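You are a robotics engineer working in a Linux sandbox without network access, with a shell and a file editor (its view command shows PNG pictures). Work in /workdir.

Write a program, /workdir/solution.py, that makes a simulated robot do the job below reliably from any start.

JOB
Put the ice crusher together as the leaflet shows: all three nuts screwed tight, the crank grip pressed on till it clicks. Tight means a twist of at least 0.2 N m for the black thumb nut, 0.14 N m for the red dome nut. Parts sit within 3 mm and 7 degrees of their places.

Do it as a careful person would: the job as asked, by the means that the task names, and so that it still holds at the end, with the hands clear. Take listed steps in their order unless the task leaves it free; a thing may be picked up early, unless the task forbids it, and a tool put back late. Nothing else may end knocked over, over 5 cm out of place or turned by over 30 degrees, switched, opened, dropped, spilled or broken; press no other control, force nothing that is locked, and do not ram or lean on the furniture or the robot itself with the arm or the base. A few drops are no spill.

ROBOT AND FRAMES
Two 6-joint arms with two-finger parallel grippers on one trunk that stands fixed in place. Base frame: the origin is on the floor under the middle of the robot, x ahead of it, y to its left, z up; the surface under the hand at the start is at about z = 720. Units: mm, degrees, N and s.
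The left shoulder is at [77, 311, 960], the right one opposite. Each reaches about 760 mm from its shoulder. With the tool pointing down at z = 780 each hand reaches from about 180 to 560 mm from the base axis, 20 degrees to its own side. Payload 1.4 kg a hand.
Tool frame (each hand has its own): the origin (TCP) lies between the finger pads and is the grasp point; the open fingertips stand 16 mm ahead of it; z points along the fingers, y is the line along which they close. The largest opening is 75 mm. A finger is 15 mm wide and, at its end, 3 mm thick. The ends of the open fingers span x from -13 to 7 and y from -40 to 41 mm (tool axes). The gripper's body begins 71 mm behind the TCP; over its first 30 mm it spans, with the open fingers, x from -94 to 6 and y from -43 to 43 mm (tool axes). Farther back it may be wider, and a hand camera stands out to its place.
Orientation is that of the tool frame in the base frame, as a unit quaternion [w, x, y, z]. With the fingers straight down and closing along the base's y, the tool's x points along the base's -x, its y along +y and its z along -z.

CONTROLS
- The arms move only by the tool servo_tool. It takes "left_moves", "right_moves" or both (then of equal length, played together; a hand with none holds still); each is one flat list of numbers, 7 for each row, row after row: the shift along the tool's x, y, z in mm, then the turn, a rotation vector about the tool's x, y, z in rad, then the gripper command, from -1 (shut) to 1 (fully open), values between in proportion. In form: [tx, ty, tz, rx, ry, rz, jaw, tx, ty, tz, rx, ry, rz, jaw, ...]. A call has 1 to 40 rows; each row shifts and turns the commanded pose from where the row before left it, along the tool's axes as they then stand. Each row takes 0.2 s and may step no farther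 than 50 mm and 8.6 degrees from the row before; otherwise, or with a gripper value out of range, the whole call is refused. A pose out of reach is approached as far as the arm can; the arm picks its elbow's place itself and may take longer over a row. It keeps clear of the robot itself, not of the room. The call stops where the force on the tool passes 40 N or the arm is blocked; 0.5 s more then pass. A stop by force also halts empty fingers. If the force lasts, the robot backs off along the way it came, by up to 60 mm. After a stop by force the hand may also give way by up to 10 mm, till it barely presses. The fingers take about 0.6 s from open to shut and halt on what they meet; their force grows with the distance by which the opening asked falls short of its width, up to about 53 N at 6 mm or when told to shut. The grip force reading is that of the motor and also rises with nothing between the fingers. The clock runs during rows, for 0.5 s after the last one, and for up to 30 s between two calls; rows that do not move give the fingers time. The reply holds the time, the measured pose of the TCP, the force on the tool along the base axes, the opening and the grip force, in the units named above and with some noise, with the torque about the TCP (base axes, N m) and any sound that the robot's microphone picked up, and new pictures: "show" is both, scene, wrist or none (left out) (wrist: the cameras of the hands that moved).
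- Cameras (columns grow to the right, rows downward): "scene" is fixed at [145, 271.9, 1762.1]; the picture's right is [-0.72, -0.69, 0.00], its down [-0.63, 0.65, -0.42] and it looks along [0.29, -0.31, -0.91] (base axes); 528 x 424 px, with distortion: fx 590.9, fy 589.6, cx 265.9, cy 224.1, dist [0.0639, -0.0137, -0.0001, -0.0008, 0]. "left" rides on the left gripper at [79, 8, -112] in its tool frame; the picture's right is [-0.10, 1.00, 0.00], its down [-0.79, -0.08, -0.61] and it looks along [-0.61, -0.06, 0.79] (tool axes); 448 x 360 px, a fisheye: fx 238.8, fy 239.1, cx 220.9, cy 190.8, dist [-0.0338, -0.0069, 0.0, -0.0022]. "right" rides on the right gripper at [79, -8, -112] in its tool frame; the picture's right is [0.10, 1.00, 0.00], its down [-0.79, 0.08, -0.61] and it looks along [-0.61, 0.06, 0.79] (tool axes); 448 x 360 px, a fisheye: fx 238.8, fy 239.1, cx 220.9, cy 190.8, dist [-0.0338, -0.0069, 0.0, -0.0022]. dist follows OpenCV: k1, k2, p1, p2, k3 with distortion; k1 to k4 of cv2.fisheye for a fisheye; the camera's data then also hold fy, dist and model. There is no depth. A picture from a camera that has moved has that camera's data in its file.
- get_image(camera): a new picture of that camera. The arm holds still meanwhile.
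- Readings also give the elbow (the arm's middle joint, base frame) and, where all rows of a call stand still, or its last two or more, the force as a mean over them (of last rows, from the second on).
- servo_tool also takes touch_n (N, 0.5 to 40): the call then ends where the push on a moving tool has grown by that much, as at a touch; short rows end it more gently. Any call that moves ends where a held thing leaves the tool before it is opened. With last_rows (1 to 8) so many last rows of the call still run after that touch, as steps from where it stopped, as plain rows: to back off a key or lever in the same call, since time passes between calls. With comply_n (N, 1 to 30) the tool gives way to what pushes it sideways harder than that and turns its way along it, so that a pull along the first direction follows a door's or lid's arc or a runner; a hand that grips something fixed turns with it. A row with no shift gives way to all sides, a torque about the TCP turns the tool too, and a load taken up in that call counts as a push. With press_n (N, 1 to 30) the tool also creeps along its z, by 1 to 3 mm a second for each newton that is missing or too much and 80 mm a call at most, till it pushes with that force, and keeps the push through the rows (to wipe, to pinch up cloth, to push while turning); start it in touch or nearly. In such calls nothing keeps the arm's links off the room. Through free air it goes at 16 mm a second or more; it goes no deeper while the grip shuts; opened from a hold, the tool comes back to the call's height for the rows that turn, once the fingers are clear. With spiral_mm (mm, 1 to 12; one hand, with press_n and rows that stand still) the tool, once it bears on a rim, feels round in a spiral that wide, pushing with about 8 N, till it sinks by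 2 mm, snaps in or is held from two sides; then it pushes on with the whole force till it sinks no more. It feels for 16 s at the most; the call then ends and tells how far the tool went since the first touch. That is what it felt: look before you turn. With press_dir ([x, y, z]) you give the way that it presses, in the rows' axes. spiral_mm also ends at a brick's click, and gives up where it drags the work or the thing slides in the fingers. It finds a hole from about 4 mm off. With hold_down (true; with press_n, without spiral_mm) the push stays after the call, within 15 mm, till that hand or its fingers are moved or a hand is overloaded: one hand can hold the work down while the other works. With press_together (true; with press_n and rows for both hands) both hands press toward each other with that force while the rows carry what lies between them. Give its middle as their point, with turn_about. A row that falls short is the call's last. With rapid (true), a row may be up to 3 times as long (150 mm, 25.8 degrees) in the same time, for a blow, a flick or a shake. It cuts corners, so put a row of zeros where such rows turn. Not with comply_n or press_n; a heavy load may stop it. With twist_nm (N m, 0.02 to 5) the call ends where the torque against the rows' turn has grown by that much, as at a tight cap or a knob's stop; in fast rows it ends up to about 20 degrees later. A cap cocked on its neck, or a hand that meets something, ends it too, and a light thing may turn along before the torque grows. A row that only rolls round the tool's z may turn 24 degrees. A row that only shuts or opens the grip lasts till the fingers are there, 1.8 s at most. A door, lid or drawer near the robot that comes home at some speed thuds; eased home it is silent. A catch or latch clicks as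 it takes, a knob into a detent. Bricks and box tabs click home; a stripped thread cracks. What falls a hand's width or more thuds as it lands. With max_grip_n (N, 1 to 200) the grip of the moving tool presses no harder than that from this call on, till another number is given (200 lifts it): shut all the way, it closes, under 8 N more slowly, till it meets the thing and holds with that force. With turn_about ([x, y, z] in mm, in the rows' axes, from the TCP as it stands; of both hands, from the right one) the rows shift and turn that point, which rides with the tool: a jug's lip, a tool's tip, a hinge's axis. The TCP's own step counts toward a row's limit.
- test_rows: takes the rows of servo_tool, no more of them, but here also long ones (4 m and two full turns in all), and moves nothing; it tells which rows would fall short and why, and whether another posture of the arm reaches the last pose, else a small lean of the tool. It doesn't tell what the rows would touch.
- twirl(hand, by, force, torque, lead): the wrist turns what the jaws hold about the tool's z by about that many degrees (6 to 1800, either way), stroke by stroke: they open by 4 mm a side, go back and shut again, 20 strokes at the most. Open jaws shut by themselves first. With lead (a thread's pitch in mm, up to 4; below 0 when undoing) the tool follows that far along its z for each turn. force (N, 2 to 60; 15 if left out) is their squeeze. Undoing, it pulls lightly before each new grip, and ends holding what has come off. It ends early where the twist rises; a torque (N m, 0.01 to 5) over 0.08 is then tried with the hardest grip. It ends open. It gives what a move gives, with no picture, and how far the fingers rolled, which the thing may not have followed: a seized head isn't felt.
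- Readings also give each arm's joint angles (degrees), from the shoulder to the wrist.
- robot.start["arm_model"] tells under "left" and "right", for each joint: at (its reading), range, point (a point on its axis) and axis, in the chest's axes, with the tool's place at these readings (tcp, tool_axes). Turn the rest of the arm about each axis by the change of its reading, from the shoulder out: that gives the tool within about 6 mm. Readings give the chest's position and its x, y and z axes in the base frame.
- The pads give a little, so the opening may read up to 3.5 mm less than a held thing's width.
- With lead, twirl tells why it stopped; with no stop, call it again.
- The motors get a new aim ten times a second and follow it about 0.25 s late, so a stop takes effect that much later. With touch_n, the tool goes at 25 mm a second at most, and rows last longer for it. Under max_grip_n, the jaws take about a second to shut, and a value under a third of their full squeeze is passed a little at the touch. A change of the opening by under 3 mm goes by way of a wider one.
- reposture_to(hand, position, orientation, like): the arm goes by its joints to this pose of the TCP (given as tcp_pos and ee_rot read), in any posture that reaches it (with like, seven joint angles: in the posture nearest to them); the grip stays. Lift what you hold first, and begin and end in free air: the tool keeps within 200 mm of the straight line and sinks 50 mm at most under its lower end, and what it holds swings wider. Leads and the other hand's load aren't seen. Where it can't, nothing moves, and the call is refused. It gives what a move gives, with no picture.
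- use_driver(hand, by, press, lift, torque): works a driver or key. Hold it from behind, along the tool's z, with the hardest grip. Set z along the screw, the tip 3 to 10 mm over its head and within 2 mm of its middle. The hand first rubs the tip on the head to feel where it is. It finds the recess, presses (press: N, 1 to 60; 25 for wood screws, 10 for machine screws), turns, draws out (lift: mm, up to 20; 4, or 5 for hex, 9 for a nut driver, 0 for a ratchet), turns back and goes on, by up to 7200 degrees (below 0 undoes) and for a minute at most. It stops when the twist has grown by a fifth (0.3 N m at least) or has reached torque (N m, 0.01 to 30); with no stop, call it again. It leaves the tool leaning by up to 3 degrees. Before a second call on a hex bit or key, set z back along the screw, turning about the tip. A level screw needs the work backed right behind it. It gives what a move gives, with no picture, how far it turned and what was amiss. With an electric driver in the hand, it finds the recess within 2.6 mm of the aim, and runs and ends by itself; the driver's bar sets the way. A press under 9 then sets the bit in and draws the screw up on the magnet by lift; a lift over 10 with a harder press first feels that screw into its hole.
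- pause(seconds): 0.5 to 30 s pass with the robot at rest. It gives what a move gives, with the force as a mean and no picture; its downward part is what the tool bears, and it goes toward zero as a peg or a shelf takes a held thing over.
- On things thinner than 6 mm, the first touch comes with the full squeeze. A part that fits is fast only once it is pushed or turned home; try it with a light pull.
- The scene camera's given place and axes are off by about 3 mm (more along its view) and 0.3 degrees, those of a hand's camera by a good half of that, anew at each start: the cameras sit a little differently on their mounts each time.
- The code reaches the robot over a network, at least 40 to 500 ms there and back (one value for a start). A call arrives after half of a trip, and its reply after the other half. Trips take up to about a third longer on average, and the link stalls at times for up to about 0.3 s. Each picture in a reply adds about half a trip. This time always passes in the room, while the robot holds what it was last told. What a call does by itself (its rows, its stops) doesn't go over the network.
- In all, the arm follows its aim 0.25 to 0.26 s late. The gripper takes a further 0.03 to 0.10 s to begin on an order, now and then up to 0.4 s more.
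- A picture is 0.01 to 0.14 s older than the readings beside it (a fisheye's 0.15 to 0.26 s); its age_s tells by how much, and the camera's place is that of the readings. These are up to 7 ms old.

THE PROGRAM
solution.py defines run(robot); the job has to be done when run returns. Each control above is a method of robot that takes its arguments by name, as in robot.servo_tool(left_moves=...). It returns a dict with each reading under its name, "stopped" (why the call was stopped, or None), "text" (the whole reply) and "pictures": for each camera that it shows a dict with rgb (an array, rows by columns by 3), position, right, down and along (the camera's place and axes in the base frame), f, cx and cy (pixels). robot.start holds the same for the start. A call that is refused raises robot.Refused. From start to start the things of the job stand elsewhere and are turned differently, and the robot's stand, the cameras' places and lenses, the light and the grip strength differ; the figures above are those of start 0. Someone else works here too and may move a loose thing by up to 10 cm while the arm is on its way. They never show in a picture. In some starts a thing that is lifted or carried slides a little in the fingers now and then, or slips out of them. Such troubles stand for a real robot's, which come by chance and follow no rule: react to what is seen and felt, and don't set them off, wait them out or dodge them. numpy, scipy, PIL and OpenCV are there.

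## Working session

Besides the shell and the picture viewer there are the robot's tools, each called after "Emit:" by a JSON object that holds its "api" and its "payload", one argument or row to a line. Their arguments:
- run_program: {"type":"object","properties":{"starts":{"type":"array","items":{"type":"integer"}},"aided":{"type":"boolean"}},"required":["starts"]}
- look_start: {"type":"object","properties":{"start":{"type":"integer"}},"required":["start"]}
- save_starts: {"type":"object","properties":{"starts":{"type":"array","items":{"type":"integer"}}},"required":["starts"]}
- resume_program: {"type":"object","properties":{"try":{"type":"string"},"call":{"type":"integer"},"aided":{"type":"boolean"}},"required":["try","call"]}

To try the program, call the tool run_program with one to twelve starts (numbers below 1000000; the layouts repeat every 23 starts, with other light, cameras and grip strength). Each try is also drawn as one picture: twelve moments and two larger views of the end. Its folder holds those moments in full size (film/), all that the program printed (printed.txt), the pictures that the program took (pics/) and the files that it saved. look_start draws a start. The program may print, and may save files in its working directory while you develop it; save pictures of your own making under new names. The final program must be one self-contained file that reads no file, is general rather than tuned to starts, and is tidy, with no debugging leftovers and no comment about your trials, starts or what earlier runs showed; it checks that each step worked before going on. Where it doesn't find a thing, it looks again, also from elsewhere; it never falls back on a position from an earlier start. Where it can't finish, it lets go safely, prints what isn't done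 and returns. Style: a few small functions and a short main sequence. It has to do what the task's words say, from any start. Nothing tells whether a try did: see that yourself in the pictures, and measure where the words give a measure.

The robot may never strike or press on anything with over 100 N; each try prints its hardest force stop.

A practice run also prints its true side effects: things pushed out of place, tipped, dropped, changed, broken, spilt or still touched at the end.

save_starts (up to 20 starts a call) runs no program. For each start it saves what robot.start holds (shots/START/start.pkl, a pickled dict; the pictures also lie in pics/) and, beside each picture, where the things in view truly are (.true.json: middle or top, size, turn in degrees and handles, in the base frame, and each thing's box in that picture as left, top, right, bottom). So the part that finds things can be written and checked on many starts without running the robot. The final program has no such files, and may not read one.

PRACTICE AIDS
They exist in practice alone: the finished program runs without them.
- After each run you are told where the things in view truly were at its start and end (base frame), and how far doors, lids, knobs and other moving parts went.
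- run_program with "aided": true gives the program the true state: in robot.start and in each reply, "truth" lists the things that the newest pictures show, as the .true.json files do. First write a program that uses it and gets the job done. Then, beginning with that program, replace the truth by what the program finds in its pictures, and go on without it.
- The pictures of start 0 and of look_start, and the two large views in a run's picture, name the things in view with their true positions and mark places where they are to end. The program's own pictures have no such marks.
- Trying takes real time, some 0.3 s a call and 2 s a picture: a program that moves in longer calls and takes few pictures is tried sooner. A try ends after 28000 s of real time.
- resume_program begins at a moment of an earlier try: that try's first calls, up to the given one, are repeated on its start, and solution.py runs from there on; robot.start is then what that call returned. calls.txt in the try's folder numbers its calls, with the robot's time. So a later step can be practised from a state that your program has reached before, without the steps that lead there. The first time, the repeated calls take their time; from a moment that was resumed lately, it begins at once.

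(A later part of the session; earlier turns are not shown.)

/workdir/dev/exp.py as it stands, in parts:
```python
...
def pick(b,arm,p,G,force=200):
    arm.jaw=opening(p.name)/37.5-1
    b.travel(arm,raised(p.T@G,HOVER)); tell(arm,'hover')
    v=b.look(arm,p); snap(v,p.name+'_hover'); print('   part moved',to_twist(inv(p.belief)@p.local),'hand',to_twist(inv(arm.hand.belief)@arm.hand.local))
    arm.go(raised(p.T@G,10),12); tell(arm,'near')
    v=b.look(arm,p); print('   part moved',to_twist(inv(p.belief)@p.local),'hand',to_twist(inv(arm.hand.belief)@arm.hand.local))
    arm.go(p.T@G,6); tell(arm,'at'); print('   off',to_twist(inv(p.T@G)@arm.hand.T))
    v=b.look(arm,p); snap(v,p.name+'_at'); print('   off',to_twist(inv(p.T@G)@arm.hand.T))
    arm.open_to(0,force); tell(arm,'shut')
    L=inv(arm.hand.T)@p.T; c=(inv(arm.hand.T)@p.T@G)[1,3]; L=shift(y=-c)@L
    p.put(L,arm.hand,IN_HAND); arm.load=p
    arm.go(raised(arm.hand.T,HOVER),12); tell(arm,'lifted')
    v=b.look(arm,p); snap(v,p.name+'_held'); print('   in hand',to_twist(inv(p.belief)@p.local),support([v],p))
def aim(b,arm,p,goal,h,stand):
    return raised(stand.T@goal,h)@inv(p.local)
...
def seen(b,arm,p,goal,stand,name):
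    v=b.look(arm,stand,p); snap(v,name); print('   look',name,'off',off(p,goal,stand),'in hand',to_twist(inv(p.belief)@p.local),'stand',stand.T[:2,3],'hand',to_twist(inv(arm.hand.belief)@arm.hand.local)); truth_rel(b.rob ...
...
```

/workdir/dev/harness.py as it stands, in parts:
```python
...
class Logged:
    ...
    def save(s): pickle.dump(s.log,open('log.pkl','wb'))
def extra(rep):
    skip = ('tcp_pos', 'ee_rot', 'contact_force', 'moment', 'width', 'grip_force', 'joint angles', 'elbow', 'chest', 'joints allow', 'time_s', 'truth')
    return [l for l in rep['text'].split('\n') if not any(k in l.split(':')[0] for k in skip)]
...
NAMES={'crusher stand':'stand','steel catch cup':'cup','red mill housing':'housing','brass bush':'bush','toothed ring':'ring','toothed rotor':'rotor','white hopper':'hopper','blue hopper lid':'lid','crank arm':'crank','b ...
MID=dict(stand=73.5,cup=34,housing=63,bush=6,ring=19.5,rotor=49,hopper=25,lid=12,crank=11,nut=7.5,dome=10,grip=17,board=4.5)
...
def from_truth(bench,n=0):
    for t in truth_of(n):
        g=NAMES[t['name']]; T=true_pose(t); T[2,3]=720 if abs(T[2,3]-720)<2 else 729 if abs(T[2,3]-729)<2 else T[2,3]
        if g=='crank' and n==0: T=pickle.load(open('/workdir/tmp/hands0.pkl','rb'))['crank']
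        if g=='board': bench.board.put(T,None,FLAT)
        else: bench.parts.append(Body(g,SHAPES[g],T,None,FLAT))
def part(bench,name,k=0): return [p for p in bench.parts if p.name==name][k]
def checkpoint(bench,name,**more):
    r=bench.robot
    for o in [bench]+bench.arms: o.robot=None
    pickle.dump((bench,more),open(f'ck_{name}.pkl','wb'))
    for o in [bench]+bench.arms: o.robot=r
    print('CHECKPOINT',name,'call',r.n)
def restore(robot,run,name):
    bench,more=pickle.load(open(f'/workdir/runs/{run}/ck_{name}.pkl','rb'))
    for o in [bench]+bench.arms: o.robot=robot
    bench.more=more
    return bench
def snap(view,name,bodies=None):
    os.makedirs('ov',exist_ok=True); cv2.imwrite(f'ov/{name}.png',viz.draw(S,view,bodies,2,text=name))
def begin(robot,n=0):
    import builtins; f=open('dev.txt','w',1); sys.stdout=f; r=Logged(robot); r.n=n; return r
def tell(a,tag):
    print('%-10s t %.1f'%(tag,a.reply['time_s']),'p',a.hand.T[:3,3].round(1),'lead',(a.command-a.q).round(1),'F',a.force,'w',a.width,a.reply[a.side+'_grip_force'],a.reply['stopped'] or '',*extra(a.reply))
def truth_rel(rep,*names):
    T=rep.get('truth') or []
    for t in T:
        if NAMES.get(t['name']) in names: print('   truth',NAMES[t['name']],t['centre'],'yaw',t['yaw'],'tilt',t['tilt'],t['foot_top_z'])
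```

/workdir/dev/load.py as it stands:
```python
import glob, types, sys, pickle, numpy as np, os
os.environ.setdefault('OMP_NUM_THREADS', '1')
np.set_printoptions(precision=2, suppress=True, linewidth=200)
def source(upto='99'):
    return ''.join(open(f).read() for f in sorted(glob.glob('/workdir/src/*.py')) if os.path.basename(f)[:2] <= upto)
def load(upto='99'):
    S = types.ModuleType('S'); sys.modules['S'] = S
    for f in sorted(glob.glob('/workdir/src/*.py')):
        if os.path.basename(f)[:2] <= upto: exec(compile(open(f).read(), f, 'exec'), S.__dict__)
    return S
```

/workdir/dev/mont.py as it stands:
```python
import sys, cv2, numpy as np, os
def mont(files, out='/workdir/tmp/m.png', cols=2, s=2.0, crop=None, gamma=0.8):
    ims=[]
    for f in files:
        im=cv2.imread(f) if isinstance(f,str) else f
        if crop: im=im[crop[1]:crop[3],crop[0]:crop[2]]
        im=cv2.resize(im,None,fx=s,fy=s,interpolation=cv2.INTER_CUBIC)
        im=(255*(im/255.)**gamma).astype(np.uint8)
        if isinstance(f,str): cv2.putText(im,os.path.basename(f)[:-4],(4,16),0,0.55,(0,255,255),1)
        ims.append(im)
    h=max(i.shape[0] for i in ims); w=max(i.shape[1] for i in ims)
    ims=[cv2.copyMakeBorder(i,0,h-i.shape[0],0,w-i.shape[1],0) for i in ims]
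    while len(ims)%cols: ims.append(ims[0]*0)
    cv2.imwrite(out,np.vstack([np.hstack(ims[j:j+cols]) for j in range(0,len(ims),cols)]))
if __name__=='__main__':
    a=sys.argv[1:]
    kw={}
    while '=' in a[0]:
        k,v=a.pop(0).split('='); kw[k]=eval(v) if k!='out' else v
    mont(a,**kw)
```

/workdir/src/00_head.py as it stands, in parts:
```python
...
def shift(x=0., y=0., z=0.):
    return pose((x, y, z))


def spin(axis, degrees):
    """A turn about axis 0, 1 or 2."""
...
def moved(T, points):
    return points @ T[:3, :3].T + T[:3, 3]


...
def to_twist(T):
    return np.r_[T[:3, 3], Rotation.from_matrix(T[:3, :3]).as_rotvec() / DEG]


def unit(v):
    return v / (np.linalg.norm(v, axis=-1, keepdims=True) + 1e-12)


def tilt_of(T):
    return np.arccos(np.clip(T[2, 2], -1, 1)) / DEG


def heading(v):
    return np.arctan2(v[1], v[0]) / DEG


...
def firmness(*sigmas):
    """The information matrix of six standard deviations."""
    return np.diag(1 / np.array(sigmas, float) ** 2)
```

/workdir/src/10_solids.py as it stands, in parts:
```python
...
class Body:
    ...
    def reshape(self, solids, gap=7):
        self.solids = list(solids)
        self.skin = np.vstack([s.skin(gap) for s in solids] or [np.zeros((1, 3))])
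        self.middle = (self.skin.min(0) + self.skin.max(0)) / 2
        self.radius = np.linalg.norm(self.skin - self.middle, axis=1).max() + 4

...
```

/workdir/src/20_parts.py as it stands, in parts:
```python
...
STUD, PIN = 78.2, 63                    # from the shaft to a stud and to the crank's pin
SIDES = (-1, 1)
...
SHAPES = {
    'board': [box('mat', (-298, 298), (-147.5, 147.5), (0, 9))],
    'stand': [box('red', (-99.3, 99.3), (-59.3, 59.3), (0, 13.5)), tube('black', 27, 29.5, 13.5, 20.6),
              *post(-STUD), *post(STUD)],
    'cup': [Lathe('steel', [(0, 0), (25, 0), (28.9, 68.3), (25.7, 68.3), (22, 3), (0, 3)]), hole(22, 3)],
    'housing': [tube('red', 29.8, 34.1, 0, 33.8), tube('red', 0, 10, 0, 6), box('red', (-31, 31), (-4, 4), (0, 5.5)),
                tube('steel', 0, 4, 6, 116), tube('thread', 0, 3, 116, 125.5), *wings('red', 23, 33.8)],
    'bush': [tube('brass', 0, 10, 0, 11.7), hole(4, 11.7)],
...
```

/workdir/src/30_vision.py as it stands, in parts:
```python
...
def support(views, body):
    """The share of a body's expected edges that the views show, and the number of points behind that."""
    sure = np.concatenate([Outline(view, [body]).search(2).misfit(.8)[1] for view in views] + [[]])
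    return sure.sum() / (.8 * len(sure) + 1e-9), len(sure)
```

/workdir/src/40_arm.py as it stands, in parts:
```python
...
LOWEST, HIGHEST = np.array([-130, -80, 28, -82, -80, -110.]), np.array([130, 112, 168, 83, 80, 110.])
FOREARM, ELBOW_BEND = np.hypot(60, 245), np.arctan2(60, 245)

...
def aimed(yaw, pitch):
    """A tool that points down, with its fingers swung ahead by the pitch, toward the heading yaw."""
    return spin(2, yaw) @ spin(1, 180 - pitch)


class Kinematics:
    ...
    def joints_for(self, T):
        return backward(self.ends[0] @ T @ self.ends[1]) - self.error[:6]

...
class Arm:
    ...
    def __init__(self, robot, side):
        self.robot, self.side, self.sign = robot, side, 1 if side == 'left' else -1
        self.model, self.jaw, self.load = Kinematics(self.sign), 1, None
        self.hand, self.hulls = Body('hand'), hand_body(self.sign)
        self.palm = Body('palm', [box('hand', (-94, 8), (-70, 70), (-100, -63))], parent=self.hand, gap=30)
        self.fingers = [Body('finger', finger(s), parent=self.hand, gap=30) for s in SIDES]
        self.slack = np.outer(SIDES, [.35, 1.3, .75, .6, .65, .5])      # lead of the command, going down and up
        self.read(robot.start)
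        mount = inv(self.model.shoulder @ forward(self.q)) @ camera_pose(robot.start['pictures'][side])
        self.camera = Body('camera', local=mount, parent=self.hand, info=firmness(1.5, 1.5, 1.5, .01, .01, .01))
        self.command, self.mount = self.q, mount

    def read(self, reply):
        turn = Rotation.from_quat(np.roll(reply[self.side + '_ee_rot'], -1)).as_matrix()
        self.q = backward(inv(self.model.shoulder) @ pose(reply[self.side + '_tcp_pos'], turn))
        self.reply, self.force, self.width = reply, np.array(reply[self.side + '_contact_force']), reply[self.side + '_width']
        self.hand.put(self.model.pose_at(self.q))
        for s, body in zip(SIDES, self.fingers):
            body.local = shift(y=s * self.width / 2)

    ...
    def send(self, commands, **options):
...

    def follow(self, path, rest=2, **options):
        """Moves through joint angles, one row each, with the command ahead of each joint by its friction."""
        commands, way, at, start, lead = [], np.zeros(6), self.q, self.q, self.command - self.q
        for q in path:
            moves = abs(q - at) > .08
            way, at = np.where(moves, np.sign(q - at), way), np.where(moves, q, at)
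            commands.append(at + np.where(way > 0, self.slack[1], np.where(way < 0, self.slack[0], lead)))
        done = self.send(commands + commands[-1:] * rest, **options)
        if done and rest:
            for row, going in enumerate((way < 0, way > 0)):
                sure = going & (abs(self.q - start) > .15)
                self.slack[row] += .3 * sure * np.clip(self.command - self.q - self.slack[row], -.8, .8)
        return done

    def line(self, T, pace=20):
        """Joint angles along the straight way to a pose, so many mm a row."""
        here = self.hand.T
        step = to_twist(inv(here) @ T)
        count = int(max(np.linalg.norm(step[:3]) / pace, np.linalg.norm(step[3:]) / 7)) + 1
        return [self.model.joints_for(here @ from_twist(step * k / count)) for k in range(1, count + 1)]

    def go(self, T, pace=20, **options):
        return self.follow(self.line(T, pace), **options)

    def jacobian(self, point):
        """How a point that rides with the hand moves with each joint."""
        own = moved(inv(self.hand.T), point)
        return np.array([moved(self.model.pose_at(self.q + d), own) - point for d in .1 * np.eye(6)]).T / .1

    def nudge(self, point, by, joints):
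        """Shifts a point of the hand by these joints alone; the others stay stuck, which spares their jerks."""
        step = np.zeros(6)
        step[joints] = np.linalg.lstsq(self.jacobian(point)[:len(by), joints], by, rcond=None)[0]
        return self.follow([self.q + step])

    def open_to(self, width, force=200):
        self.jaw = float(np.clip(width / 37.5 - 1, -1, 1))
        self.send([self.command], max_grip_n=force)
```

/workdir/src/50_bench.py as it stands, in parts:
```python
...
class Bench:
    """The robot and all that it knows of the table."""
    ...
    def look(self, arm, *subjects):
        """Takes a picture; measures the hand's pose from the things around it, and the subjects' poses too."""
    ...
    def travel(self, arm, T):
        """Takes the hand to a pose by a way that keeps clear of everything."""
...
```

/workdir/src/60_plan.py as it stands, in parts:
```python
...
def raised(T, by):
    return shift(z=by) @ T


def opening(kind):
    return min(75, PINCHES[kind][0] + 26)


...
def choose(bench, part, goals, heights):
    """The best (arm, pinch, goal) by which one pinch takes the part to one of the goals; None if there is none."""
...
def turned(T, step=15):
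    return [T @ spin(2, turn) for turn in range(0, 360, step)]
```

View /workdir/runs/009_start0/film.png

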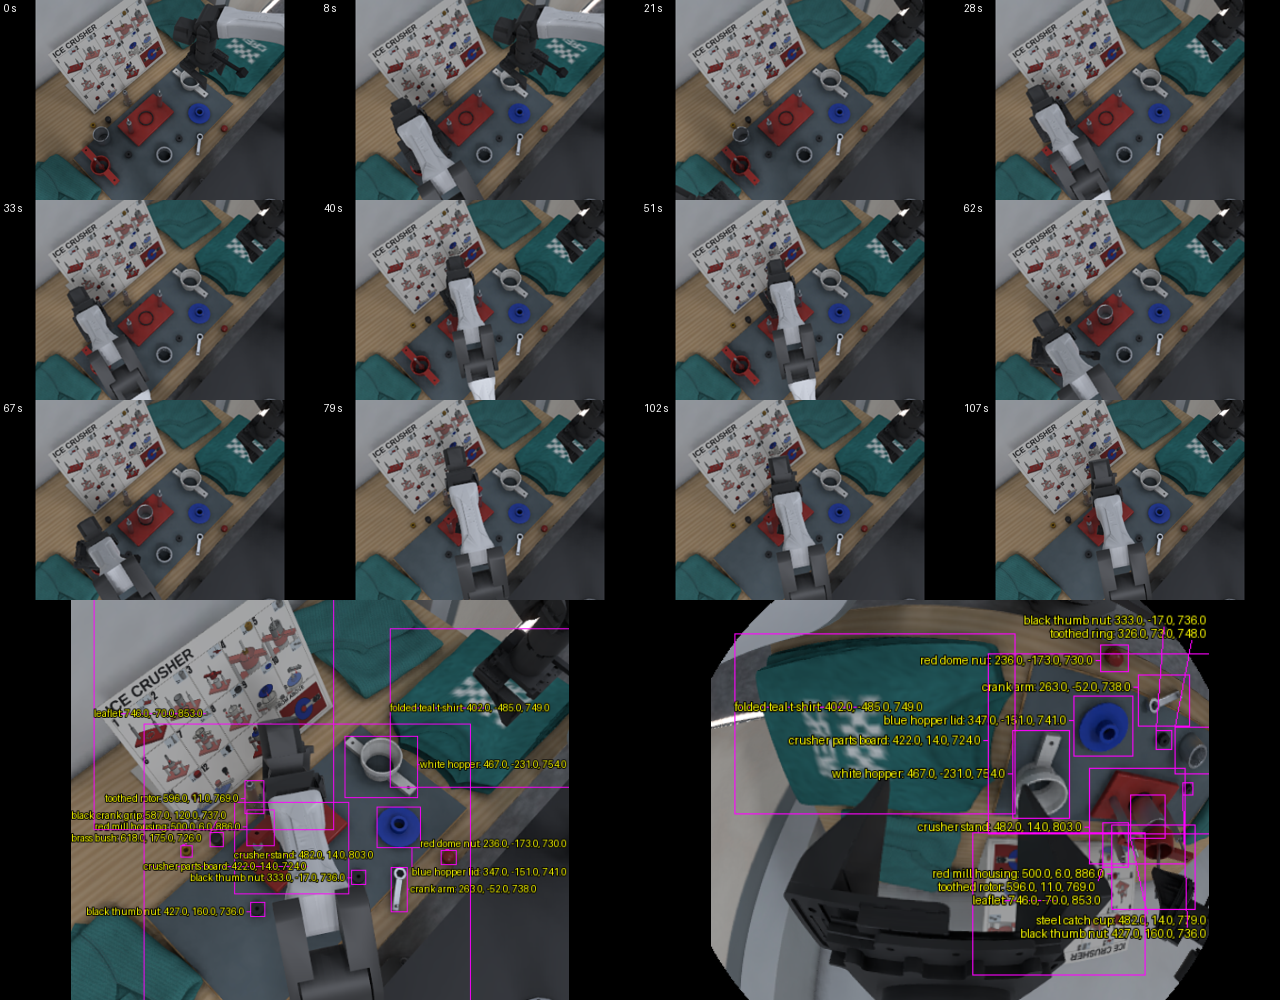

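```bash
cd /workdir && cat >> dev/exp.py <<'E'
def still(arm,n,**o):
    rep=arm.robot.servo_tool(**{arm.side+'_moves':[0,0,0,0,0,0,arm.jaw]*n},show='none',**o); arm.read(rep); return rep
def eye_pose(arm,target,yaw,pitch,dist,roll=0):
    """hand pose whose camera sees target at the distance"""
    T=aimed(yaw,pitch)@spin(2,roll); C=T@arm.camera.local
    d=C[:3,:3]@unit(np.array([0,-.35,1.]))
    return shift(*(np.array(target)-dist*d-C[:3,3]))@T
E
cat > solution.py <<'E'
import sys; sys.path.insert(0,'/workdir/dev')
from exp import *
def run(robot):
    robot=begin(robot,49); b=restore(robot,'008_start0','housing_over'); st=part(b,'stand'); goal=b.more['goal']; arm=b.arms[0]; p=part(b,'housing'); o=b.arms[1]
    try:
        T=eye_pose(o,(482,-64,870),35,75,150); print(T.round(1),o.model.joints_for(T))
        b.travel(o,T); tell(o,'observer'); v=b.look(o); snap(v,'obs0')
        for k in range(3):
            arm.follow([arm.q+[0,.7,0,0,0,0]]); tell(arm,'J2'); seen(b,arm,p,goal,st,'h_%d'%k); v=b.look(o); snap(v,'obs%d'%(k+1))
    finally: robot.save()
E
python - <<'E'
import sys; sys.path.insert(0,'/workdir/dev')
from exp import *
b=pickle.load(open('runs/008_start0/ck_housing_over.pkl','rb'))[0]; o=b.arms[1]
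for yaw,pitch in ((35,75),(45,75),(45,90),(40,60),(50,60)):
    T=eye_pose(o,(482,-64,870),yaw,pitch,150); print(yaw,pitch,T[:3,3],(T@o.camera.local)[:3,3],o.model.joints_for(T))
E
```

```text
35 75 [463.   -74.54 909.08] [ 362.18 -153.77  860.84] [ 27.46  12.74 143.96 -55.58   8.53  -3.01]
45 75 [465.12 -77.68 909.08] [ 379.58 -173.21  860.84] [ 22.08  13.78 141.97 -53.52  23.35  -7.29]
45 90 [458.49 -84.31 902.16] [ 384.87 -167.93  822.42] [ 20.01  28.58 150.1  -92.7   26.24  -1.  ]
40 60 [472.3  -69.18 913.35] [ 372.54 -162.12  899.88] [ 26.4   10.92 127.69 -21.88  12.99  -7.97]
50 60 [473.35 -70.78 913.35] [ 391.24 -179.63  899.88] [ 22.8   12.39 125.11 -18.48  24.55 -15.49]
```

```bash
cd /workdir && sed -i 's/35,75,150/40,70,215/' solution.py
```

```text
(no output)
```

Emit:
{"api": "resume_program", "payload": {
  "try": "008_start0",
  "call": 49,
  "aided": true
}}

```text
start 0: the program ran to its end; ended at 105 s after 11 calls; force stops 0; side effects: mill body is still touched; picture: runs/010_start0/film.png
truly, at the start (base frame, mm): crusher stand middle [482.0, 14.0, 803.0], turned -90.0 degrees; steel catch cup middle [540.0, 184.0, 763.0], turned 3.0 degrees; red mill housing middle [467.0, 259.0, 792.0], turned 0.0 degrees; brass bush middle [618.0, 175.0, 726.0], turned -36.0 degrees; toothed ring middle [326.0, 73.0, 748.0], turned 4.0 degrees; toothed rotor middle [596.0, 11.0, 769.0], turned -100.0 degrees; white hopper middle [467.0, -231.0, 754.0], turned 0.0 degrees; blue hopper lid middle [347.0, -151.0, 741.0], turned 180.0 degrees; crank arm middle [263.0, -52.0, 738.0], turned 124.0 degrees; black thumb nut middle [333.0, -17.0, 736.0], turned -151.0 degrees; black thumb nut middle [427.0, 160.0, 736.0], turned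 49.0 degrees; red dome nut middle [236.0, -173.0, 730.0], turned 64.0 degrees; black crank grip middle [587.0, 120.0, 737.0], turned -174.0 degrees; crusher parts board middle [422.0, 14.0, 724.0], turned -90.0 degrees; teal t-shirt middle [490.0, 478.0, 734.0]; folded teal t-shirt middle [402.0, -485.0, 749.0], turned 1.0 degrees
truly, at the end (base frame, mm): crusher stand middle [482.0, 14.0, 803.0], turned -90.0 degrees; steel catch cup middle [482.0, 14.0, 779.0], turned 1.0 degrees; red mill housing middle [482.0, 13.0, 918.0], turned -84.0 degrees; brass bush middle [618.0, 175.0, 726.0], turned -36.0 degrees; toothed ring middle [326.0, 73.0, 748.0], turned 4.0 degrees; toothed rotor middle [596.0, 11.0, 769.0], turned -100.0 degrees; white hopper middle [467.0, -231.0, 754.0], turned 0.0 degrees; blue hopper lid middle [347.0, -151.0, 741.0], turned 180.0 degrees; crank arm middle [263.0, -52.0, 738.0], turned 124.0 degrees; black thumb nut middle [333.0, -17.0, 736.0], turned -151.0 degrees; black thumb nut middle [427.0, 160.0, 736.0], turned 49.0 degrees; red dome nut middle [236.0, -173.0, 730.0], turned 64.0 degrees; black crank grip middle [587.0, 120.0, 737.0], turned -174.0 degrees; crusher parts board middle [422.0, 14.0, 724.0], turned -90.0 degrees; leaflet middle [746.0, -70.0, 853.0], turned -91.0 degrees; folded teal t-shirt middle [402.0, -485.0, 749.0], turned 1.0 degrees
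```

```bash
cd /workdir && d=$(ls -d runs/* | tail -1); echo $d; cut -c1-220 $d/dev.txt; rm -f tmp/m.png; python dev/mont.py cols=2 s=0.85 $d/ov/obs0.png $d/ov/obs3.png
```

```text
runs/010_start0
[[  -0.3   -0.6    0.7  418.3]
 [  -0.2    0.8    0.6 -117.3]
 [  -0.9    0.    -0.3  912.5]
 [   0.     0.     0.     1. ]] [ 21.05  -1.5  152.39 -43.84  19.02  -7.73]
observer   t 93.8 p [ 417.2 -118.5  907.8] lead [ 0.3  1.   0.9 -1.4  0.8  0.6] F [ 1.3 -1.1  3.6] w 75.1 0.1  left_mean force: [6.0, -3.68, 0.17] right_mean force: [-0.06, -0.87, 3.65]
J2         t 96.0 p [479.4  16.2 936.2] lead [ 0.1  1.8  0.2 -1.2  0.9  0.1] F [-2.   0.5  3.8] w 7.4 52.8  left_mean force: [-1.08, 0.53, 2.6] right_mean force: [0.25, -1.05, 4.0]
   look h_0 off [ 0.68 -2.19 36.21 -1.08  0.31  5.15] in hand [-1.17 -1.7  -5.18 -1.04  0.98  3.5 ] stand [483.2   14.49] hand [-0.93 -0.16 -1.05  0.04 -0.14  0.03]
   truth stand [482.0, 14.0, 803.0] yaw -90.0 tilt 0 [729.0, 876.0]
   truth housing [481.0, 14.0, 918.0] yaw -84.0 tilt 1 [853.0, 983.0]
   est [482.24  13.63 916.9 ]
J2         t 99.7 p [479.8  15.8 937.3] lead [ 0.1  1.8  0.2 -1.1  1.1  0.1] F [-1.8  1.6  2.5] w 7.4 52.9  left_mean force: [-2.53, 1.13, 2.79] right_mean force: [0.19, -0.99, 3.69]
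   look h_1 off [ 0.88 -1.75 36.08 -0.75  0.43  5.37] in hand [-1.19 -1.65 -5.13 -0.77  1.18  3.58] stand [483.17  14.48] hand [ 0.02 -0.04 -0.22 -0.   -0.02  0.01]
   truth stand [482.0, 14.0, 803.0] yaw -90.0 tilt 0 [729.0, 876.0]
   truth housing [481.0, 14.0, 918.0] yaw -84.0 tilt 1 [853.0, 983.0]
   est [482.3   13.27 916.78]
J2         t 103.2 p [480.3  15.8 937.3] lead [ 0.1  1.8  0.2 -1.   1.   0.2] F [-2.7  1.4  2.6] w 7.5 53.1  left_mean force: [-2.5, 1.39, 3.12] right_mean force: [-0.18, -0.7, 3.58]
   look h_2 off [ 1.3  -1.27 35.78 -0.66  0.32  5.32] in hand [-1.03 -1.62 -5.19 -0.75  1.14  3.54] stand [483.11  14.51] hand [-0.21 -0.04 -0.19  0.01 -0.   -0.01]
   truth stand [482.0, 14.0, 803.0] yaw -90.0 tilt 0 [729.0, 876.0]
   truth housing [482.0, 13.0, 918.0] yaw -84.0 tilt 1 [853.0, 982.0]
   est [482.62  12.98 916.47]
```

View /workdir/tmp/m.png

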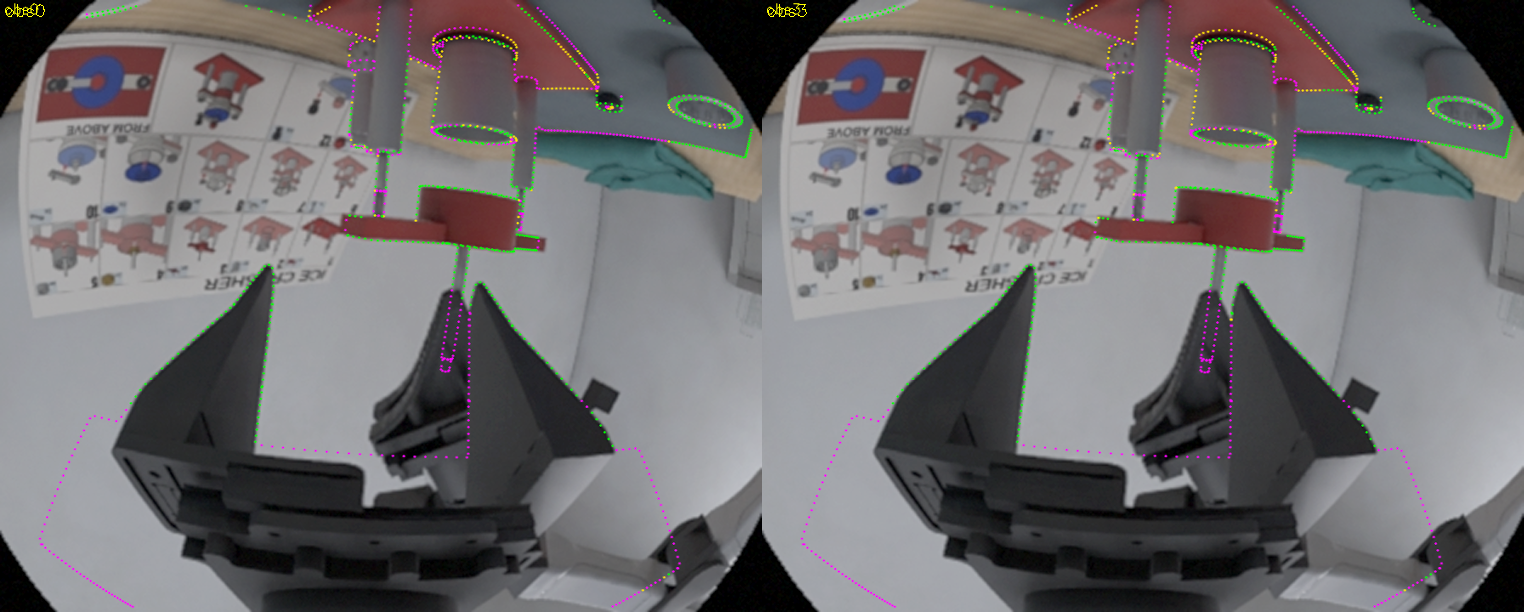

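```bash
cd /workdir && cat >> dev/exp.py <<'E'
def nudge2(arm,points,bys,joints):
    J=np.vstack([arm.jacobian(p)[:2,joints] for p in points]); step=np.zeros(6)
    step[joints]=np.linalg.lstsq(J,np.ravel(bys),rcond=None)[0]
    return arm.follow([arm.q+step])
def holes(p,goal,st):
    L=np.array([[s*STUD,0,21.] for s in SIDES]); a=moved(p.T,L); return a,(moved(st.T@goal,L)-a)
def wiggle(arm,lean,amp,n=38,joints=(3,4,5),centre=None):
    c=(arm.q if centre is None else centre).copy(); k=np.arange(1,n+1)[:,None]
    cmd=np.tile(arm.command,(n,1)); cmd[:,1]=c[1]+arm.slack[1][1]+lean
    mid=arm.slack.mean(0); half=(arm.slack[1]-arm.slack[0])/2
    j=list(joints); per=np.array([0,0,0,6.3,7.7,10.9])[j]
    cmd[:,j]=c[j]+mid[j]+(half[j]+(amp[0]+(amp[1]-amp[0])*k/n)*np.array([0,0,0,1,1,2.])[j])*np.sin(2*np.pi*k/per)
    last=cmd[-1].copy(); last[j]=c[j]+mid[j]
    return arm.send(list(cmd)+[last,last])
E
sed -i 's/(0, 13.5)), tube(.black., 27, 29.5, 13.5, 20.6)/(0, 14.5)), tube('"'black'"', 27, 29.5, 14.5, 21.6)/' src/20_parts.py
cat > solution.py <<'E'
import sys; sys.path.insert(0,'/workdir/dev')
from exp import *
def run(robot):
    robot=begin(robot,49); b=restore(robot,'008_start0','housing_over'); st=part(b,'stand'); goal=b.more['goal']; arm=b.arms[0]; p=part(b,'housing'); o=b.arms[1]
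    st.reshape(SHAPES['stand'])
    try:
        for trial in range(3):
            arm.go(aim(b,arm,p,goal,45,st),6); tell(arm,'up'); p.put(p.local,arm.hand,firmness(1.5,1.5,1.5,2,2,3)); seen(b,arm,p,goal,st,'up%d'%trial)
            arm.go(aim(b,arm,p,goal,40,st),6); tell(arm,'near'); seen(b,arm,p,goal,st,'near%d'%trial)
            for k in range(3):
                a,e=holes(p,goal,st); print('   holes',e.ravel())
                if abs(e[:,:2]).max()<.6: break
                nudge2(arm,a,e[:,:2],[3,4,5])
            seen(b,arm,p,goal,st,'al%d'%trial); print('   holes',holes(p,goal,st)[1].ravel())
            arm.follow([arm.q+[0,.5,0,0,0,0],arm.q+[0,1.2,0,0,0,0]]); tell(arm,'J2');  print('   holes',holes(p,goal,st)[1].ravel())
            c=arm.q.copy()
            for amp in ((0,.25),(.25,.5)):
                if holes(p,goal,st)[1][:,2].min()>-33: break
                wiggle(arm,1.,amp,centre=c); tell(arm,'wiggle'); print('   holes',holes(p,goal,st)[1].ravel())
            seen(b,arm,p,goal,st,'after%d'%trial)
    finally: robot.save()
E
```

```text
(no output)
```

Emit:
{"api": "resume_program", "payload": {
  "try": "008_start0",
  "call": 49,
  "aided": true
}}

```text
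start 0: the program ran to its end; ended at 139 s after 31 calls; force stops 0; side effects: mill body is still touched; picture: runs/011_start0/film.png
truly, at the start (base frame, mm): crusher stand middle [482.0, 14.0, 803.0], turned -90.0 degrees; steel catch cup middle [540.0, 184.0, 763.0], turned 3.0 degrees; red mill housing middle [467.0, 259.0, 792.0], turned 0.0 degrees; brass bush middle [618.0, 175.0, 726.0], turned -36.0 degrees; toothed ring middle [326.0, 73.0, 748.0], turned 4.0 degrees; toothed rotor middle [596.0, 11.0, 769.0], turned -100.0 degrees; white hopper middle [467.0, -231.0, 754.0], turned 0.0 degrees; blue hopper lid middle [347.0, -151.0, 741.0], turned 180.0 degrees; crank arm middle [263.0, -52.0, 738.0], turned 124.0 degrees; black thumb nut middle [333.0, -17.0, 736.0], turned -151.0 degrees; black thumb nut middle [427.0, 160.0, 736.0], turned 49.0 degrees; red dome nut middle [236.0, -173.0, 730.0], turned 64.0 degrees; black crank grip middle [587.0, 120.0, 737.0], turned -174.0 degrees; crusher parts board middle [422.0, 14.0, 724.0], turned -90.0 degrees; teal t-shirt middle [490.0, 478.0, 734.0]; folded teal t-shirt middle [402.0, -485.0, 749.0], turned 1.0 degrees
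truly, at the end (base frame, mm): crusher stand middle [482.0, 14.0, 803.0], turned -90.0 degrees; steel catch cup middle [482.0, 14.0, 779.0], turned 1.0 degrees; red mill housing middle [483.0, 15.0, 906.0], turned -90.0 degrees; brass bush middle [618.0, 175.0, 726.0], turned -36.0 degrees; toothed ring middle [326.0, 73.0, 748.0], turned 4.0 degrees; toothed rotor middle [596.0, 11.0, 769.0], turned -100.0 degrees; white hopper middle [467.0, -231.0, 754.0], turned 0.0 degrees; blue hopper lid middle [347.0, -151.0, 741.0], turned 180.0 degrees; crank arm middle [263.0, -52.0, 738.0], turned 124.0 degrees; black thumb nut middle [333.0, -17.0, 736.0], turned -151.0 degrees; black thumb nut middle [427.0, 160.0, 736.0], turned 49.0 degrees; red dome nut middle [236.0, -173.0, 730.0], turned 64.0 degrees; black crank grip middle [587.0, 120.0, 737.0], turned -174.0 degrees; crusher parts board middle [422.0, 14.0, 724.0], turned -90.0 degrees; folded teal t-shirt middle [402.0, -485.0, 749.0], turned 1.0 degrees; folded teal t-shirt middle [397.0, -467.0, 729.0], turned -1.0 degrees
```

```bash
cd /workdir && d=$(ls -d runs/* | tail -1); echo $d; sed 's/left_mean.*//' $d/dev.txt | grep -v 'truth stand' | cut -c1-200
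```

```text
runs/011_start0
up         t 90.3 p [478.5  16.4 937.9] lead [ 0.4 -2.1  0.2 -1.2 -0.6  1. ] F [ 7.6 -5.5 -0.2] w 7.4 52.4  
   look up0 off [ 0.42 -1.97 36.02 -0.72  0.27  4.53] in hand [ 1.03  1.13 -0.46 -0.11 -0.45  4.31] stand [483.04  14.62] hand [ 0.23  0.27  0.   -0.17  0.06 -0.03]
   truth housing [480.0, 14.0, 918.0] yaw -85.0 tilt 1 [854.0, 983.0]
   est [481.9   13.98 916.71]
near       t 93.1 p [478.3  18.7 938.5] lead [ 0.2 -2.  -1.2 -0.3 -0.6  0.9] F [-2.8 -0.1 -4.8] w 7.4 52.8  
   look near0 off [-2.08 -2.24 36.92 -0.26  0.66 -0.02] in hand [ 0.89  1.15 -0.38  0.05 -0.46  4.28] stand [482.86  14.67] hand [-0.09 -0.22  0.31 -0.11 -0.01 -0.04]
   truth housing [480.0, 16.0, 919.0] yaw -89.0 tilt 1 [854.0, 984.0]
   est [480.95  16.06 917.62]
   holes [  2.11  -1.84 -37.82   2.17  -1.85 -36.03]
   holes [  2.65  -1.48 -38.35   2.79  -1.49 -36.71]
   holes [  1.35  -0.82 -39.38   1.92  -0.83 -38.09]
   look al0 off [-2.26 -1.37 38.85 -0.21  0.58 -0.16] in hand [ 0.89  1.06 -0.39 -0.11 -0.56  4.29] stand [482.9   14.55] hand [ 0.14 -0.44 -0.47  0.16  0.06  0.13]
   truth housing [481.0, 16.0, 921.0] yaw -89.0 tilt 1 [856.0, 986.0]
   est [481.79  16.21 919.55]
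   holes [  1.07  -2.05 -39.64   1.5   -2.06 -38.06]
J2         t 101.5 p [480.   17.8 936.7] lead [ 0.3  1.5 -0.8 -1.6  0.4 -0.1] F [-8.2  5.5 -0.7] w 7.4 53.1  
   holes [  1.15  -0.94 -36.31   0.6   -0.95 -34.72]
wiggle     t 110.4 p [481.5  16.7 925. ] lead [ 0.2  0.5 -0.6 -0.3  0.4 -0. ] F [-0.5 -0.8 -1.8] w 7.4 53.1 
   holes [  0.21  -0.12 -25.02   0.49  -0.14 -22.48]
   look after0 off [-0.14  0.34 24.32 -0.77  1.09  0.03] in hand [ 1.02  1.47 -0.33  0.41 -0.31  4.32] stand [482.98  14.67] hand [-0.79 -0.03 -0.37  0.04 -0.11 -0.03]
   truth housing [483.0, 14.0, 906.0] yaw -90.0 tilt 2 [841.0, 972.0]
   est [484.18  13.63 905.  ]
up         t 113.8 p [479.8  17.  939.2] lead [ 0.4 -2.7 -1.1  0.  -0.6 -0.2] F [-0.1 -0.2 -5.5] w 7.4 52.9  
   look up1 off [-0.48 -1.47 36.37 -0.36  0.63 -0.34] in hand [ 0.1   0.14 -0.03  0.2  -0.16 -0.11] stand [482.96  14.64] hand [ 0.61 -0.09  0.79 -0.14  0.14  0.06]
   truth housing [481.0, 15.0, 918.0] yaw -90.0 tilt 1 [853.0, 983.0]
   est [481.95  14.47 917.06]
near       t 116.3 p [478.4  18.2 937.5] lead [ 0.3 -2.1  0.1 -1.7 -0.6 -0.5] F [ 7.6 -5.6  0.1] w 7.4 53.2  
   look near1 off [-1.51 -2.45 36.31 -0.36  0.45 -0.21] in hand [ 0.17  0.18 -0.1   0.19 -0.2  -0.1 ] stand [482.84  14.6 ] hand [ 0.17  0.06 -0.27 -0.02  0.05  0.03]
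   truth housing [480.0, 16.0, 918.0] yaw -90.0 tilt 1 [854.0, 983.0]
   est [480.83  15.65 917.  ]
   holes [  2.03  -1.35 -36.92   2.6   -1.35 -35.69]
   holes [  1.03  -1.32 -36.79  -0.09  -1.33 -35.57]
   holes [ -0.15  -1.08 -36.86   0.39  -1.09 -35.7 ]
   look al1 off [-1.67  0.21 36.24  0.2   0.36 -0.01] in hand [ 0.2   0.2  -0.08  0.23 -0.26 -0.07] stand [482.9   14.58] hand [-0.11  0.01  0.05 -0.02  0.03  0.02]
   truth housing [482.0, 16.0, 918.0] yaw -90.0 tilt 1 [854.0, 982.0]
   est [482.93  15.88 916.93]
   holes [ -0.16  -1.54 -36.73  -0.13  -1.55 -35.75]
J2         t 124.2 p [481.5  16.9 924.6] lead [ 0.2  0.6 -0.1 -1.2 -0.1 -0.4] F [-0.8  0.2 -0.5] w 7.4 53.1  
   holes [  0.47   0.63 -23.81   0.52   0.63 -22.84]
   look after1 off [ 0.03 -0.33 24.2  -1.09  0.62  0.17] in hand [ 0.03  0.02  0.07  0.04 -0.    0.1 ] stand [482.95  14.61] hand [-0.55  0.28 -0.82  0.03 -0.11  0.  ]
   truth housing [483.0, 14.0, 906.0] yaw -90.0 tilt 2 [841.0, 971.0]
   est [483.84  13.92 904.88]
up         t 127.7 p [477.7  19.8 939.5] lead [ 0.2 -2.6 -1.4 -0.5 -0.1  0.8] F [-0.6 -1.4 -5.5] w 7.4 52.8  
   look up2 off [-2.9  -5.04 36.77 -1.18  0.56 -0.11] in hand [ 0.09  0.08 -0.03  0.11 -0.21 -0.14] stand [483.02  14.58] hand [ 0.53 -0.36  0.9   0.04  0.12 -0.08]
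   truth housing [478.0, 17.0, 919.0] yaw -90.0 tilt 2 [853.0, 984.0]
   est [479.31  16.9  917.45]
near       t 130.6 p [479.6  19.5 938. ] lead [ 0.2 -2.5  0.6 -2.3  0.5 -0.2] F [ 7.6 -5.2 -0.4] w 7.4 52.8  
   look near2 off [-2.72 -2.07 36.68 -0.61  0.54 -0.03] in hand [ 0.11  0.06 -0.04  0.1  -0.2  -0.13] stand [482.87  14.63] hand [-0.05 -0.66 -0.2   0.16 -0.    0.1 ]
   truth housing [481.0, 17.0, 918.0] yaw -90.0 tilt 1 [854.0, 983.0]
   est [481.52  16.79 917.37]
   holes [  1.79  -2.53 -37.41   1.89  -2.53 -35.95]
   holes [  1.68  -0.94 -37.3    1.62  -0.94 -36.97]
   holes [  0.89  -0.68 -37.55   0.79  -0.68 -37.34]
   look al2 off [-2.02  0.08 36.82 -0.18  0.27  0.32] in hand [ 0.16  0.18 -0.11  0.17 -0.25 -0.04] stand [482.93  14.7 ] hand [ 0.1   0.48  0.17 -0.21  0.06 -0.  ]
   truth housing [482.0, 17.0, 919.0] yaw -89.0 tilt 1 [855.0, 983.0]
   est [483.25  16.46 917.51]
   holes [  0.28  -1.93 -37.18  -0.59  -1.93 -36.45]
J2         t 138.9 p [481.8  17.  924.9] lead [ 0.1  0.3  0.4 -1.5 -0.1 -0.3] F [-0.6  1.2  0.1] w 7.4 53.3  
   holes [  0.62   0.67 -24.18   0.42   0.66 -23.2 ]
   look after2 off [ 0.12 -0.42 24.49 -1.33  0.38  0.12] in hand [ 0.23  0.13 -0.03  0.09 -0.18 -0.02] stand [483.    14.55] hand [-0.56  0.12 -0.96  0.07 -0.12 -0.  ]
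   truth housing [483.0, 15.0, 906.0] yaw -90.0 tilt 2 [842.0, 971.0]
   est [484.07  14.05 905.17]
```

```bash
cd /workdir && python - <<'E'
s=open('src/40_arm.py').read()
old=s[s.index("    def follow(self, path"):s.index("    def line(self")]
new='''    def follow(self, path, rest=2, free=True, **options):
        """Moves through joint angles, one row each, with the command ahead of each joint by its friction and sag."""
        commands, way, at, start, lead = [], np.zeros(6), self.q, self.q, self.command - self.q
        for q in path:
            moves = abs(q - at) > .08
            way, at = np.where(moves, np.sign(q - at), way), np.where(moves, q, at)
            commands.append(at + np.where(way, self.sag + way * self.friction, lead))
        done = self.send(commands + commands[-1:] * rest, **options)
        if done and rest and free:
            short = np.clip(at - self.q, -1.2, 1.2) * (way != 0)
            short = np.where(abs(self.q - start) > .15, short, way * np.maximum(abs(short) - JERK, 0))
            self.sag, self.friction = self.sag + SAGS * short, self.friction + .15 * way * short
        return done

'''
s=s.replace(old,new)
s=s.replace("""        self.slack = np.outer(SIDES, [.35, 1.3, .75, .6, .65, .5])      # lead of the command, going down and up
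""","""        self.friction, self.sag = np.array([.35, 1.35, .75, .6, .65, .5]), np.zeros(6)
""")
s=s.replace("FOREARM, ELBOW_BEND =","JERK = np.array([.25, .3, .45, .3, .3, .3])          # the least that a stuck joint moves when it breaks loose\nSAGS = np.array([.05, .45, .4, .3, .1, .05])         # how fast each joint's sag is learnt\nFOREARM, ELBOW_BEND =")
old=s[s.index("    def go(self"):s.index("    def jacobian")]
new='''    def go(self, T, pace=20, within=np.inf, **options):
        """Moves straight to a pose, and corrects till the tool is within so many mm of it."""
        done = self.follow(self.line(T, pace), **options)
        for _ in range(3):
            if done and np.linalg.norm((inv(T) @ self.hand.T)[:3, 3]) > within:
                goal = self.model.joints_for(T)
                done = self.follow([np.where(abs(goal - self.q) > .6 * JERK, goal, self.q)])
        return done

'''
s=s.replace(old,new)
old=s[s.index("    def nudge(self"):s.index("    def open_to")]
new='''    def nudge(self, points, by):
        """Shifts points of the hand sideways by the wrist alone; the other joints stay stuck, which spares their jerks."""
        joints, step = [3, 4, 5][:len(points) + 1], np.zeros(6)
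        step[joints] = np.linalg.lstsq(np.vstack([self.jacobian(p)[:2, joints] for p in points]), by[:, :2].ravel())[0]
        return self.follow([self.q + step], free=False)

    def wiggle(self, centre, lean, swings, rows=36):
        """Leans on the shoulder by so many degrees, while the wrist swings ever farther round its joint angles."""
        k = np.arange(1, rows + 1)[:, None]
        swing = self.friction[3:] + np.linspace(*swings, rows)
        commands = np.tile(self.command, (rows + 2, 1))
        commands[:, 1], commands[:, 3:] = centre[1] + self.sag[1] + self.friction[1] + lean, (centre + self.sag)[3:]
        commands[:rows, 3:] += swing * np.sin(2 * np.pi * k / [6.3, 7.7, 10.9])
        return self.send(commands)

'''
s=s.replace(old,new)
open('src/40_arm.py','w').write(s)
E
cat > dev/exp2.py <<'E'
from harness import *
IN_HAND=firmness(1.5,1.5,1.5,2,2,3)
SEATED=firmness(.7,.7,1.5,1,1,2)
# seat z, entry rise, clear rise, lowest rise at release, mouth height
FITS=dict(cup=(16,6,8,0,0),housing=(91,35,35,0,21),bush=(97,120,120,52,0),ring=(97,28,120,12,0),rotor=(109,108,108,0,0),hopper=(125,22,92,0,0),
 nut=(136,11,11,11,0),lid=(170,27,47,0,0),crank=(197,10,20,0,0),dome=(207,10,10,10,0),grip=(205,13,13,0,0))
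def T_(a,tag): print('%-10s t %.1f'%(tag,a.reply['time_s']),'p',a.hand.T[:3,3].round(1),'lead',(a.command-a.q).round(1),'sag',a.sag[1:4].round(1),'F',a.force,'w',a.width,a.reply['stopped'] or '',*[l for l in extra(a.reply) if 'mean force' not in l])
def tr(b,*names):
    for t in b.robot.log[-1]['rep'].get('truth') or []:
        if NAMES.get(t['name']) in names and (t['centre'][2]>760 or 'stand' in names): print('      truth',NAMES[t['name']],t['centre'],'yaw',t['yaw'],'tilt',t['tilt'],t['foot_top_z'])
def seen(b,arm,p,goal,name):
    st=part(b,'stand'); v=b.look(arm,st,p); snap(v,name); print('   look',name,'off',to_twist(inv(st.T@goal)@p.T),'rel',to_twist(inv(p.belief)@p.local),'stand',st.T[:2,3],'%.1f'%heading(st.T[:2,0]),'sup %.2f %d'%support([v],p),'est',moved(p.T,np.array([28.5*(p.name=='crank'),0,MID[p.name]]))); tr(b,p.name); return v
def pick(b,arm,p,G,force=200):
    arm.jaw=opening(p.name)/37.5-1
    b.travel(arm,raised(p.T@G,HOVER))
    v=b.look(arm,p); print('   part moved',to_twist(inv(p.belief)@p.local),'sup %.2f %d'%support([v],p))
    arm.go(raised(p.T@G,14),12,2.5)
    v=b.look(arm,p); snap(v,p.name+'_at')
    arm.go(p.T@G,6,2); print('   off',to_twist(inv(p.T@G)@arm.hand.T))
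    arm.open_to(0,force); T_(arm,'shut')
    L=inv(arm.hand.T)@p.T; c=(inv(arm.hand.T)@p.T@G)[1,3]; L=shift(y=-c)@L
    p.put(L,arm.hand,IN_HAND); arm.load=p; arm.rest_sag=arm.sag
    arm.go(raised(arm.hand.T,HOVER),12); T_(arm,'lifted')
    v=b.look(arm,p); snap(v,p.name+'_held'); print('   in hand',to_twist(inv(p.belief)@p.local),'sup %.2f %d'%support([v],p))
def over(b,p,goal,h): return raised(part(b,'stand').T@goal,h)@inv(p.local)
def mouths(b,p,goal):
    L=np.array([[s*STUD,0,FITS[p.name][4]] for s in (SIDES if p.name in('housing','hopper') else (0,))]); a=moved(p.T,L); return a,moved(part(b,'stand').T@goal,L)-a
def rise(b,p,goal): return -mouths(b,p,goal)[1][:,2]
def bring(b,arm,p,goal):
    z,entry,clear,low,_=FITS[p.name]
    b.travel(arm,over(b,p,goal,clear+22)); T_(arm,'over'); p.put(p.local,arm.hand,IN_HAND); seen(b,arm,p,goal,p.name+'_over')
def align(b,arm,p,goal):
    for k in range(3):
        a,e=mouths(b,p,goal); print('   mouths',e.ravel())
        if np.hypot(*e[:,:2].T).max()<.7: break
        arm.nudge(a,e)
def enter(b,arm,p,goal,deep=6):
    z,entry,clear,low,_=FITS[p.name]
    for attempt in range(3):
        if clear>entry and not attempt: arm.go(over(b,p,goal,clear+10),8,2)
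        arm.go(over(b,p,goal,entry+6),8,2); T_(arm,'near'); seen(b,arm,p,goal,p.name+'_near%d'%attempt)
        align(b,arm,p,goal); a,e=mouths(b,p,goal)
        dq=(-e[:,2].mean()-entry+deep+3)/-arm.jacobian(a[0])[2,1]; q=arm.q
        arm.follow([q+[0,dq*k/3,0,0,0,0] for k in (1,2,3)],free=False); T_(arm,'lean'); print('   mouths',mouths(b,p,goal)[1].ravel())
        c=arm.q; 
        for sw in ((0,.3),(.3,.6)):
            if rise(b,p,goal).max()<entry-deep/2-1: break
            arm.wiggle(c,1.2,np.outer(sw,[1,1,2])); T_(arm,'wiggle'); print('   mouths',mouths(b,p,goal)[1].ravel())
        seen(b,arm,p,goal,p.name+'_in%d'%attempt)
        if rise(b,p,goal).max()<entry-deep/2-1: return True
def release(b,arm,p,goal,up=60,at=None):
    st=part(b,'stand'); arm.open_to(min(75,PINCHES[p.name][0]+14)); p.put(goal if at is None else at,st,SEATED); arm.load=None; arm.sag=arm.rest_sag
    arm.go(raised(arm.hand.T,up),12); T_(arm,'away'); seen(b,arm,p,goal,p.name+'_left')
def fetch(b,name,k=0,at=(0,0),step=15,yaw=0):
    st=part(b,'stand'); p=part(b,name,k); z,entry,clear,low,_=FITS[name]
    arm,G,goal=choose(b,p,turned(st.T@shift(*at,z)@spin(2,yaw),step),(low,(low+entry)/2,entry+10,clear+25)); print('==',name,arm.side,'pitch %.0f'%(180-tilt_of(G)),'q',arm.model.joints_for(goal@G).round()); goal=inv(st.T)@goal
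    o=b.arms[arm is b.arms[0]]
    if abs(o.hand.T[1,3])<330: park(b,o)
    pick(b,arm,p,G); bring(b,arm,p,goal); return arm,p,goal
def put(b,name,**kw):
    arm,p,goal=fetch(b,name,**kw); z,entry,clear,low,_=FITS[name]
    ok=enter(b,arm,p,goal); print('   entered',ok)
    arm.go(over(b,p,goal,low-2),5,free=False); T_(arm,'down'); print('   mouths',mouths(b,p,goal)[1].ravel())
    release(b,arm,p,goal,max(50,clear-low+10)); checkpoint(b,name)
def park(b,arm): b.travel(arm,shift(300,380*arm.sign,980)@aimed(0,10))
def calibrate(b):
    for arm in b.arms:
        for p,yaw,pitch in (((450,130*arm.sign,960),-25*arm.sign,15),((400,220*arm.sign,900),-10*arm.sign,0)):
            b.travel(arm,shift(*p)@aimed(yaw,pitch)); v=b.look(arm); fit([v],[arm.camera],arm.fingers,(4,2))
        park(b,arm)
E
sed -i "s/\*wings('red', 23, 33.8)/*wings('red', 22, 33.8)/" src/20_parts.py
cat > solution.py <<'E'
import sys; sys.path.insert(0,'/workdir/dev')
from exp2 import *
def run(robot):
    robot=begin(robot); b=Bench(robot); from_truth(b)
    try:
        calibrate(b); checkpoint(b,'cal')
        put(b,'cup'); put(b,'housing',step=180); put(b,'bush'); put(b,'ring'); put(b,'rotor'); put(b,'hopper',step=180)
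    finally: robot.save()
E
cat > dev/last.sh <<'E'
#!/bin/bash
cd /workdir; d=$(ls -d runs/* | tail -1); echo $d; cut -c1-${1:-210} $d/dev.txt | tail -${2:-200}; grep -v '^$' $d/printed.txt | tail -8
E
chmod +x dev/last.sh
```

```text
(no output)
```

Emit:
{"api": "run_program", "payload": {
  "starts": [23],
  "aided": true
}}

```text
start 23: the program ran to its end; ended at 358 s after 177 calls; force stops 0; side effects: none; picture: runs/012_start23/film.png
truly, at the start (base frame, mm): crusher stand middle [482.0, 14.0, 803.0], turned -90.0 degrees; steel catch cup middle [540.0, 184.0, 763.0], turned 3.0 degrees; red mill housing middle [467.0, 259.0, 792.0], turned 0.0 degrees; brass bush middle [618.0, 175.0, 726.0], turned -36.0 degrees; toothed ring middle [326.0, 73.0, 748.0], turned 4.0 degrees; toothed rotor middle [596.0, 11.0, 769.0], turned -100.0 degrees; white hopper middle [467.0, -231.0, 754.0], turned 0.0 degrees; blue hopper lid middle [347.0, -151.0, 741.0], turned 180.0 degrees; crank arm middle [263.0, -52.0, 738.0], turned 124.0 degrees; black thumb nut middle [333.0, -17.0, 736.0], turned -151.0 degrees; black thumb nut middle [427.0, 160.0, 736.0], turned 49.0 degrees; red dome nut middle [236.0, -173.0, 730.0], turned 64.0 degrees; black crank grip middle [587.0, 120.0, 737.0], turned -174.0 degrees; crusher parts board middle [422.0, 14.0, 724.0], turned -90.0 degrees; teal t-shirt middle [490.0, 478.0, 734.0]
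truly, at the end (base frame, mm): crusher stand middle [482.0, 14.0, 803.0], turned -90.0 degrees; steel catch cup middle [483.0, 14.0, 779.0], turned 0.0 degrees; red mill housing middle [482.0, 14.0, 882.0], turned -90.0 degrees; brass bush middle [482.0, 14.0, 831.0], turned -57.0 degrees; toothed ring middle [482.0, 14.0, 842.0], turned -15.0 degrees; toothed rotor middle [482.0, 15.0, 886.0], turned -130.0 degrees; white hopper middle [482.0, 14.0, 878.0], turned 89.0 degrees; blue hopper lid middle [347.0, -151.0, 741.0], turned 180.0 degrees; crank arm middle [263.0, -52.0, 738.0], turned 124.0 degrees; black thumb nut middle [333.0, -17.0, 736.0], turned -151.0 degrees; black thumb nut middle [427.0, 160.0, 736.0], turned 49.0 degrees; red dome nut middle [236.0, -173.0, 730.0], turned 64.0 degrees; black crank grip middle [587.0, 120.0, 737.0], turned -174.0 degrees; crusher parts board middle [422.0, 14.0, 724.0], turned -90.0 degrees; teal t-shirt middle [490.0, 478.0, 734.0]; leaflet middle [746.0, -70.0, 853.0], turned -91.0 degrees
```

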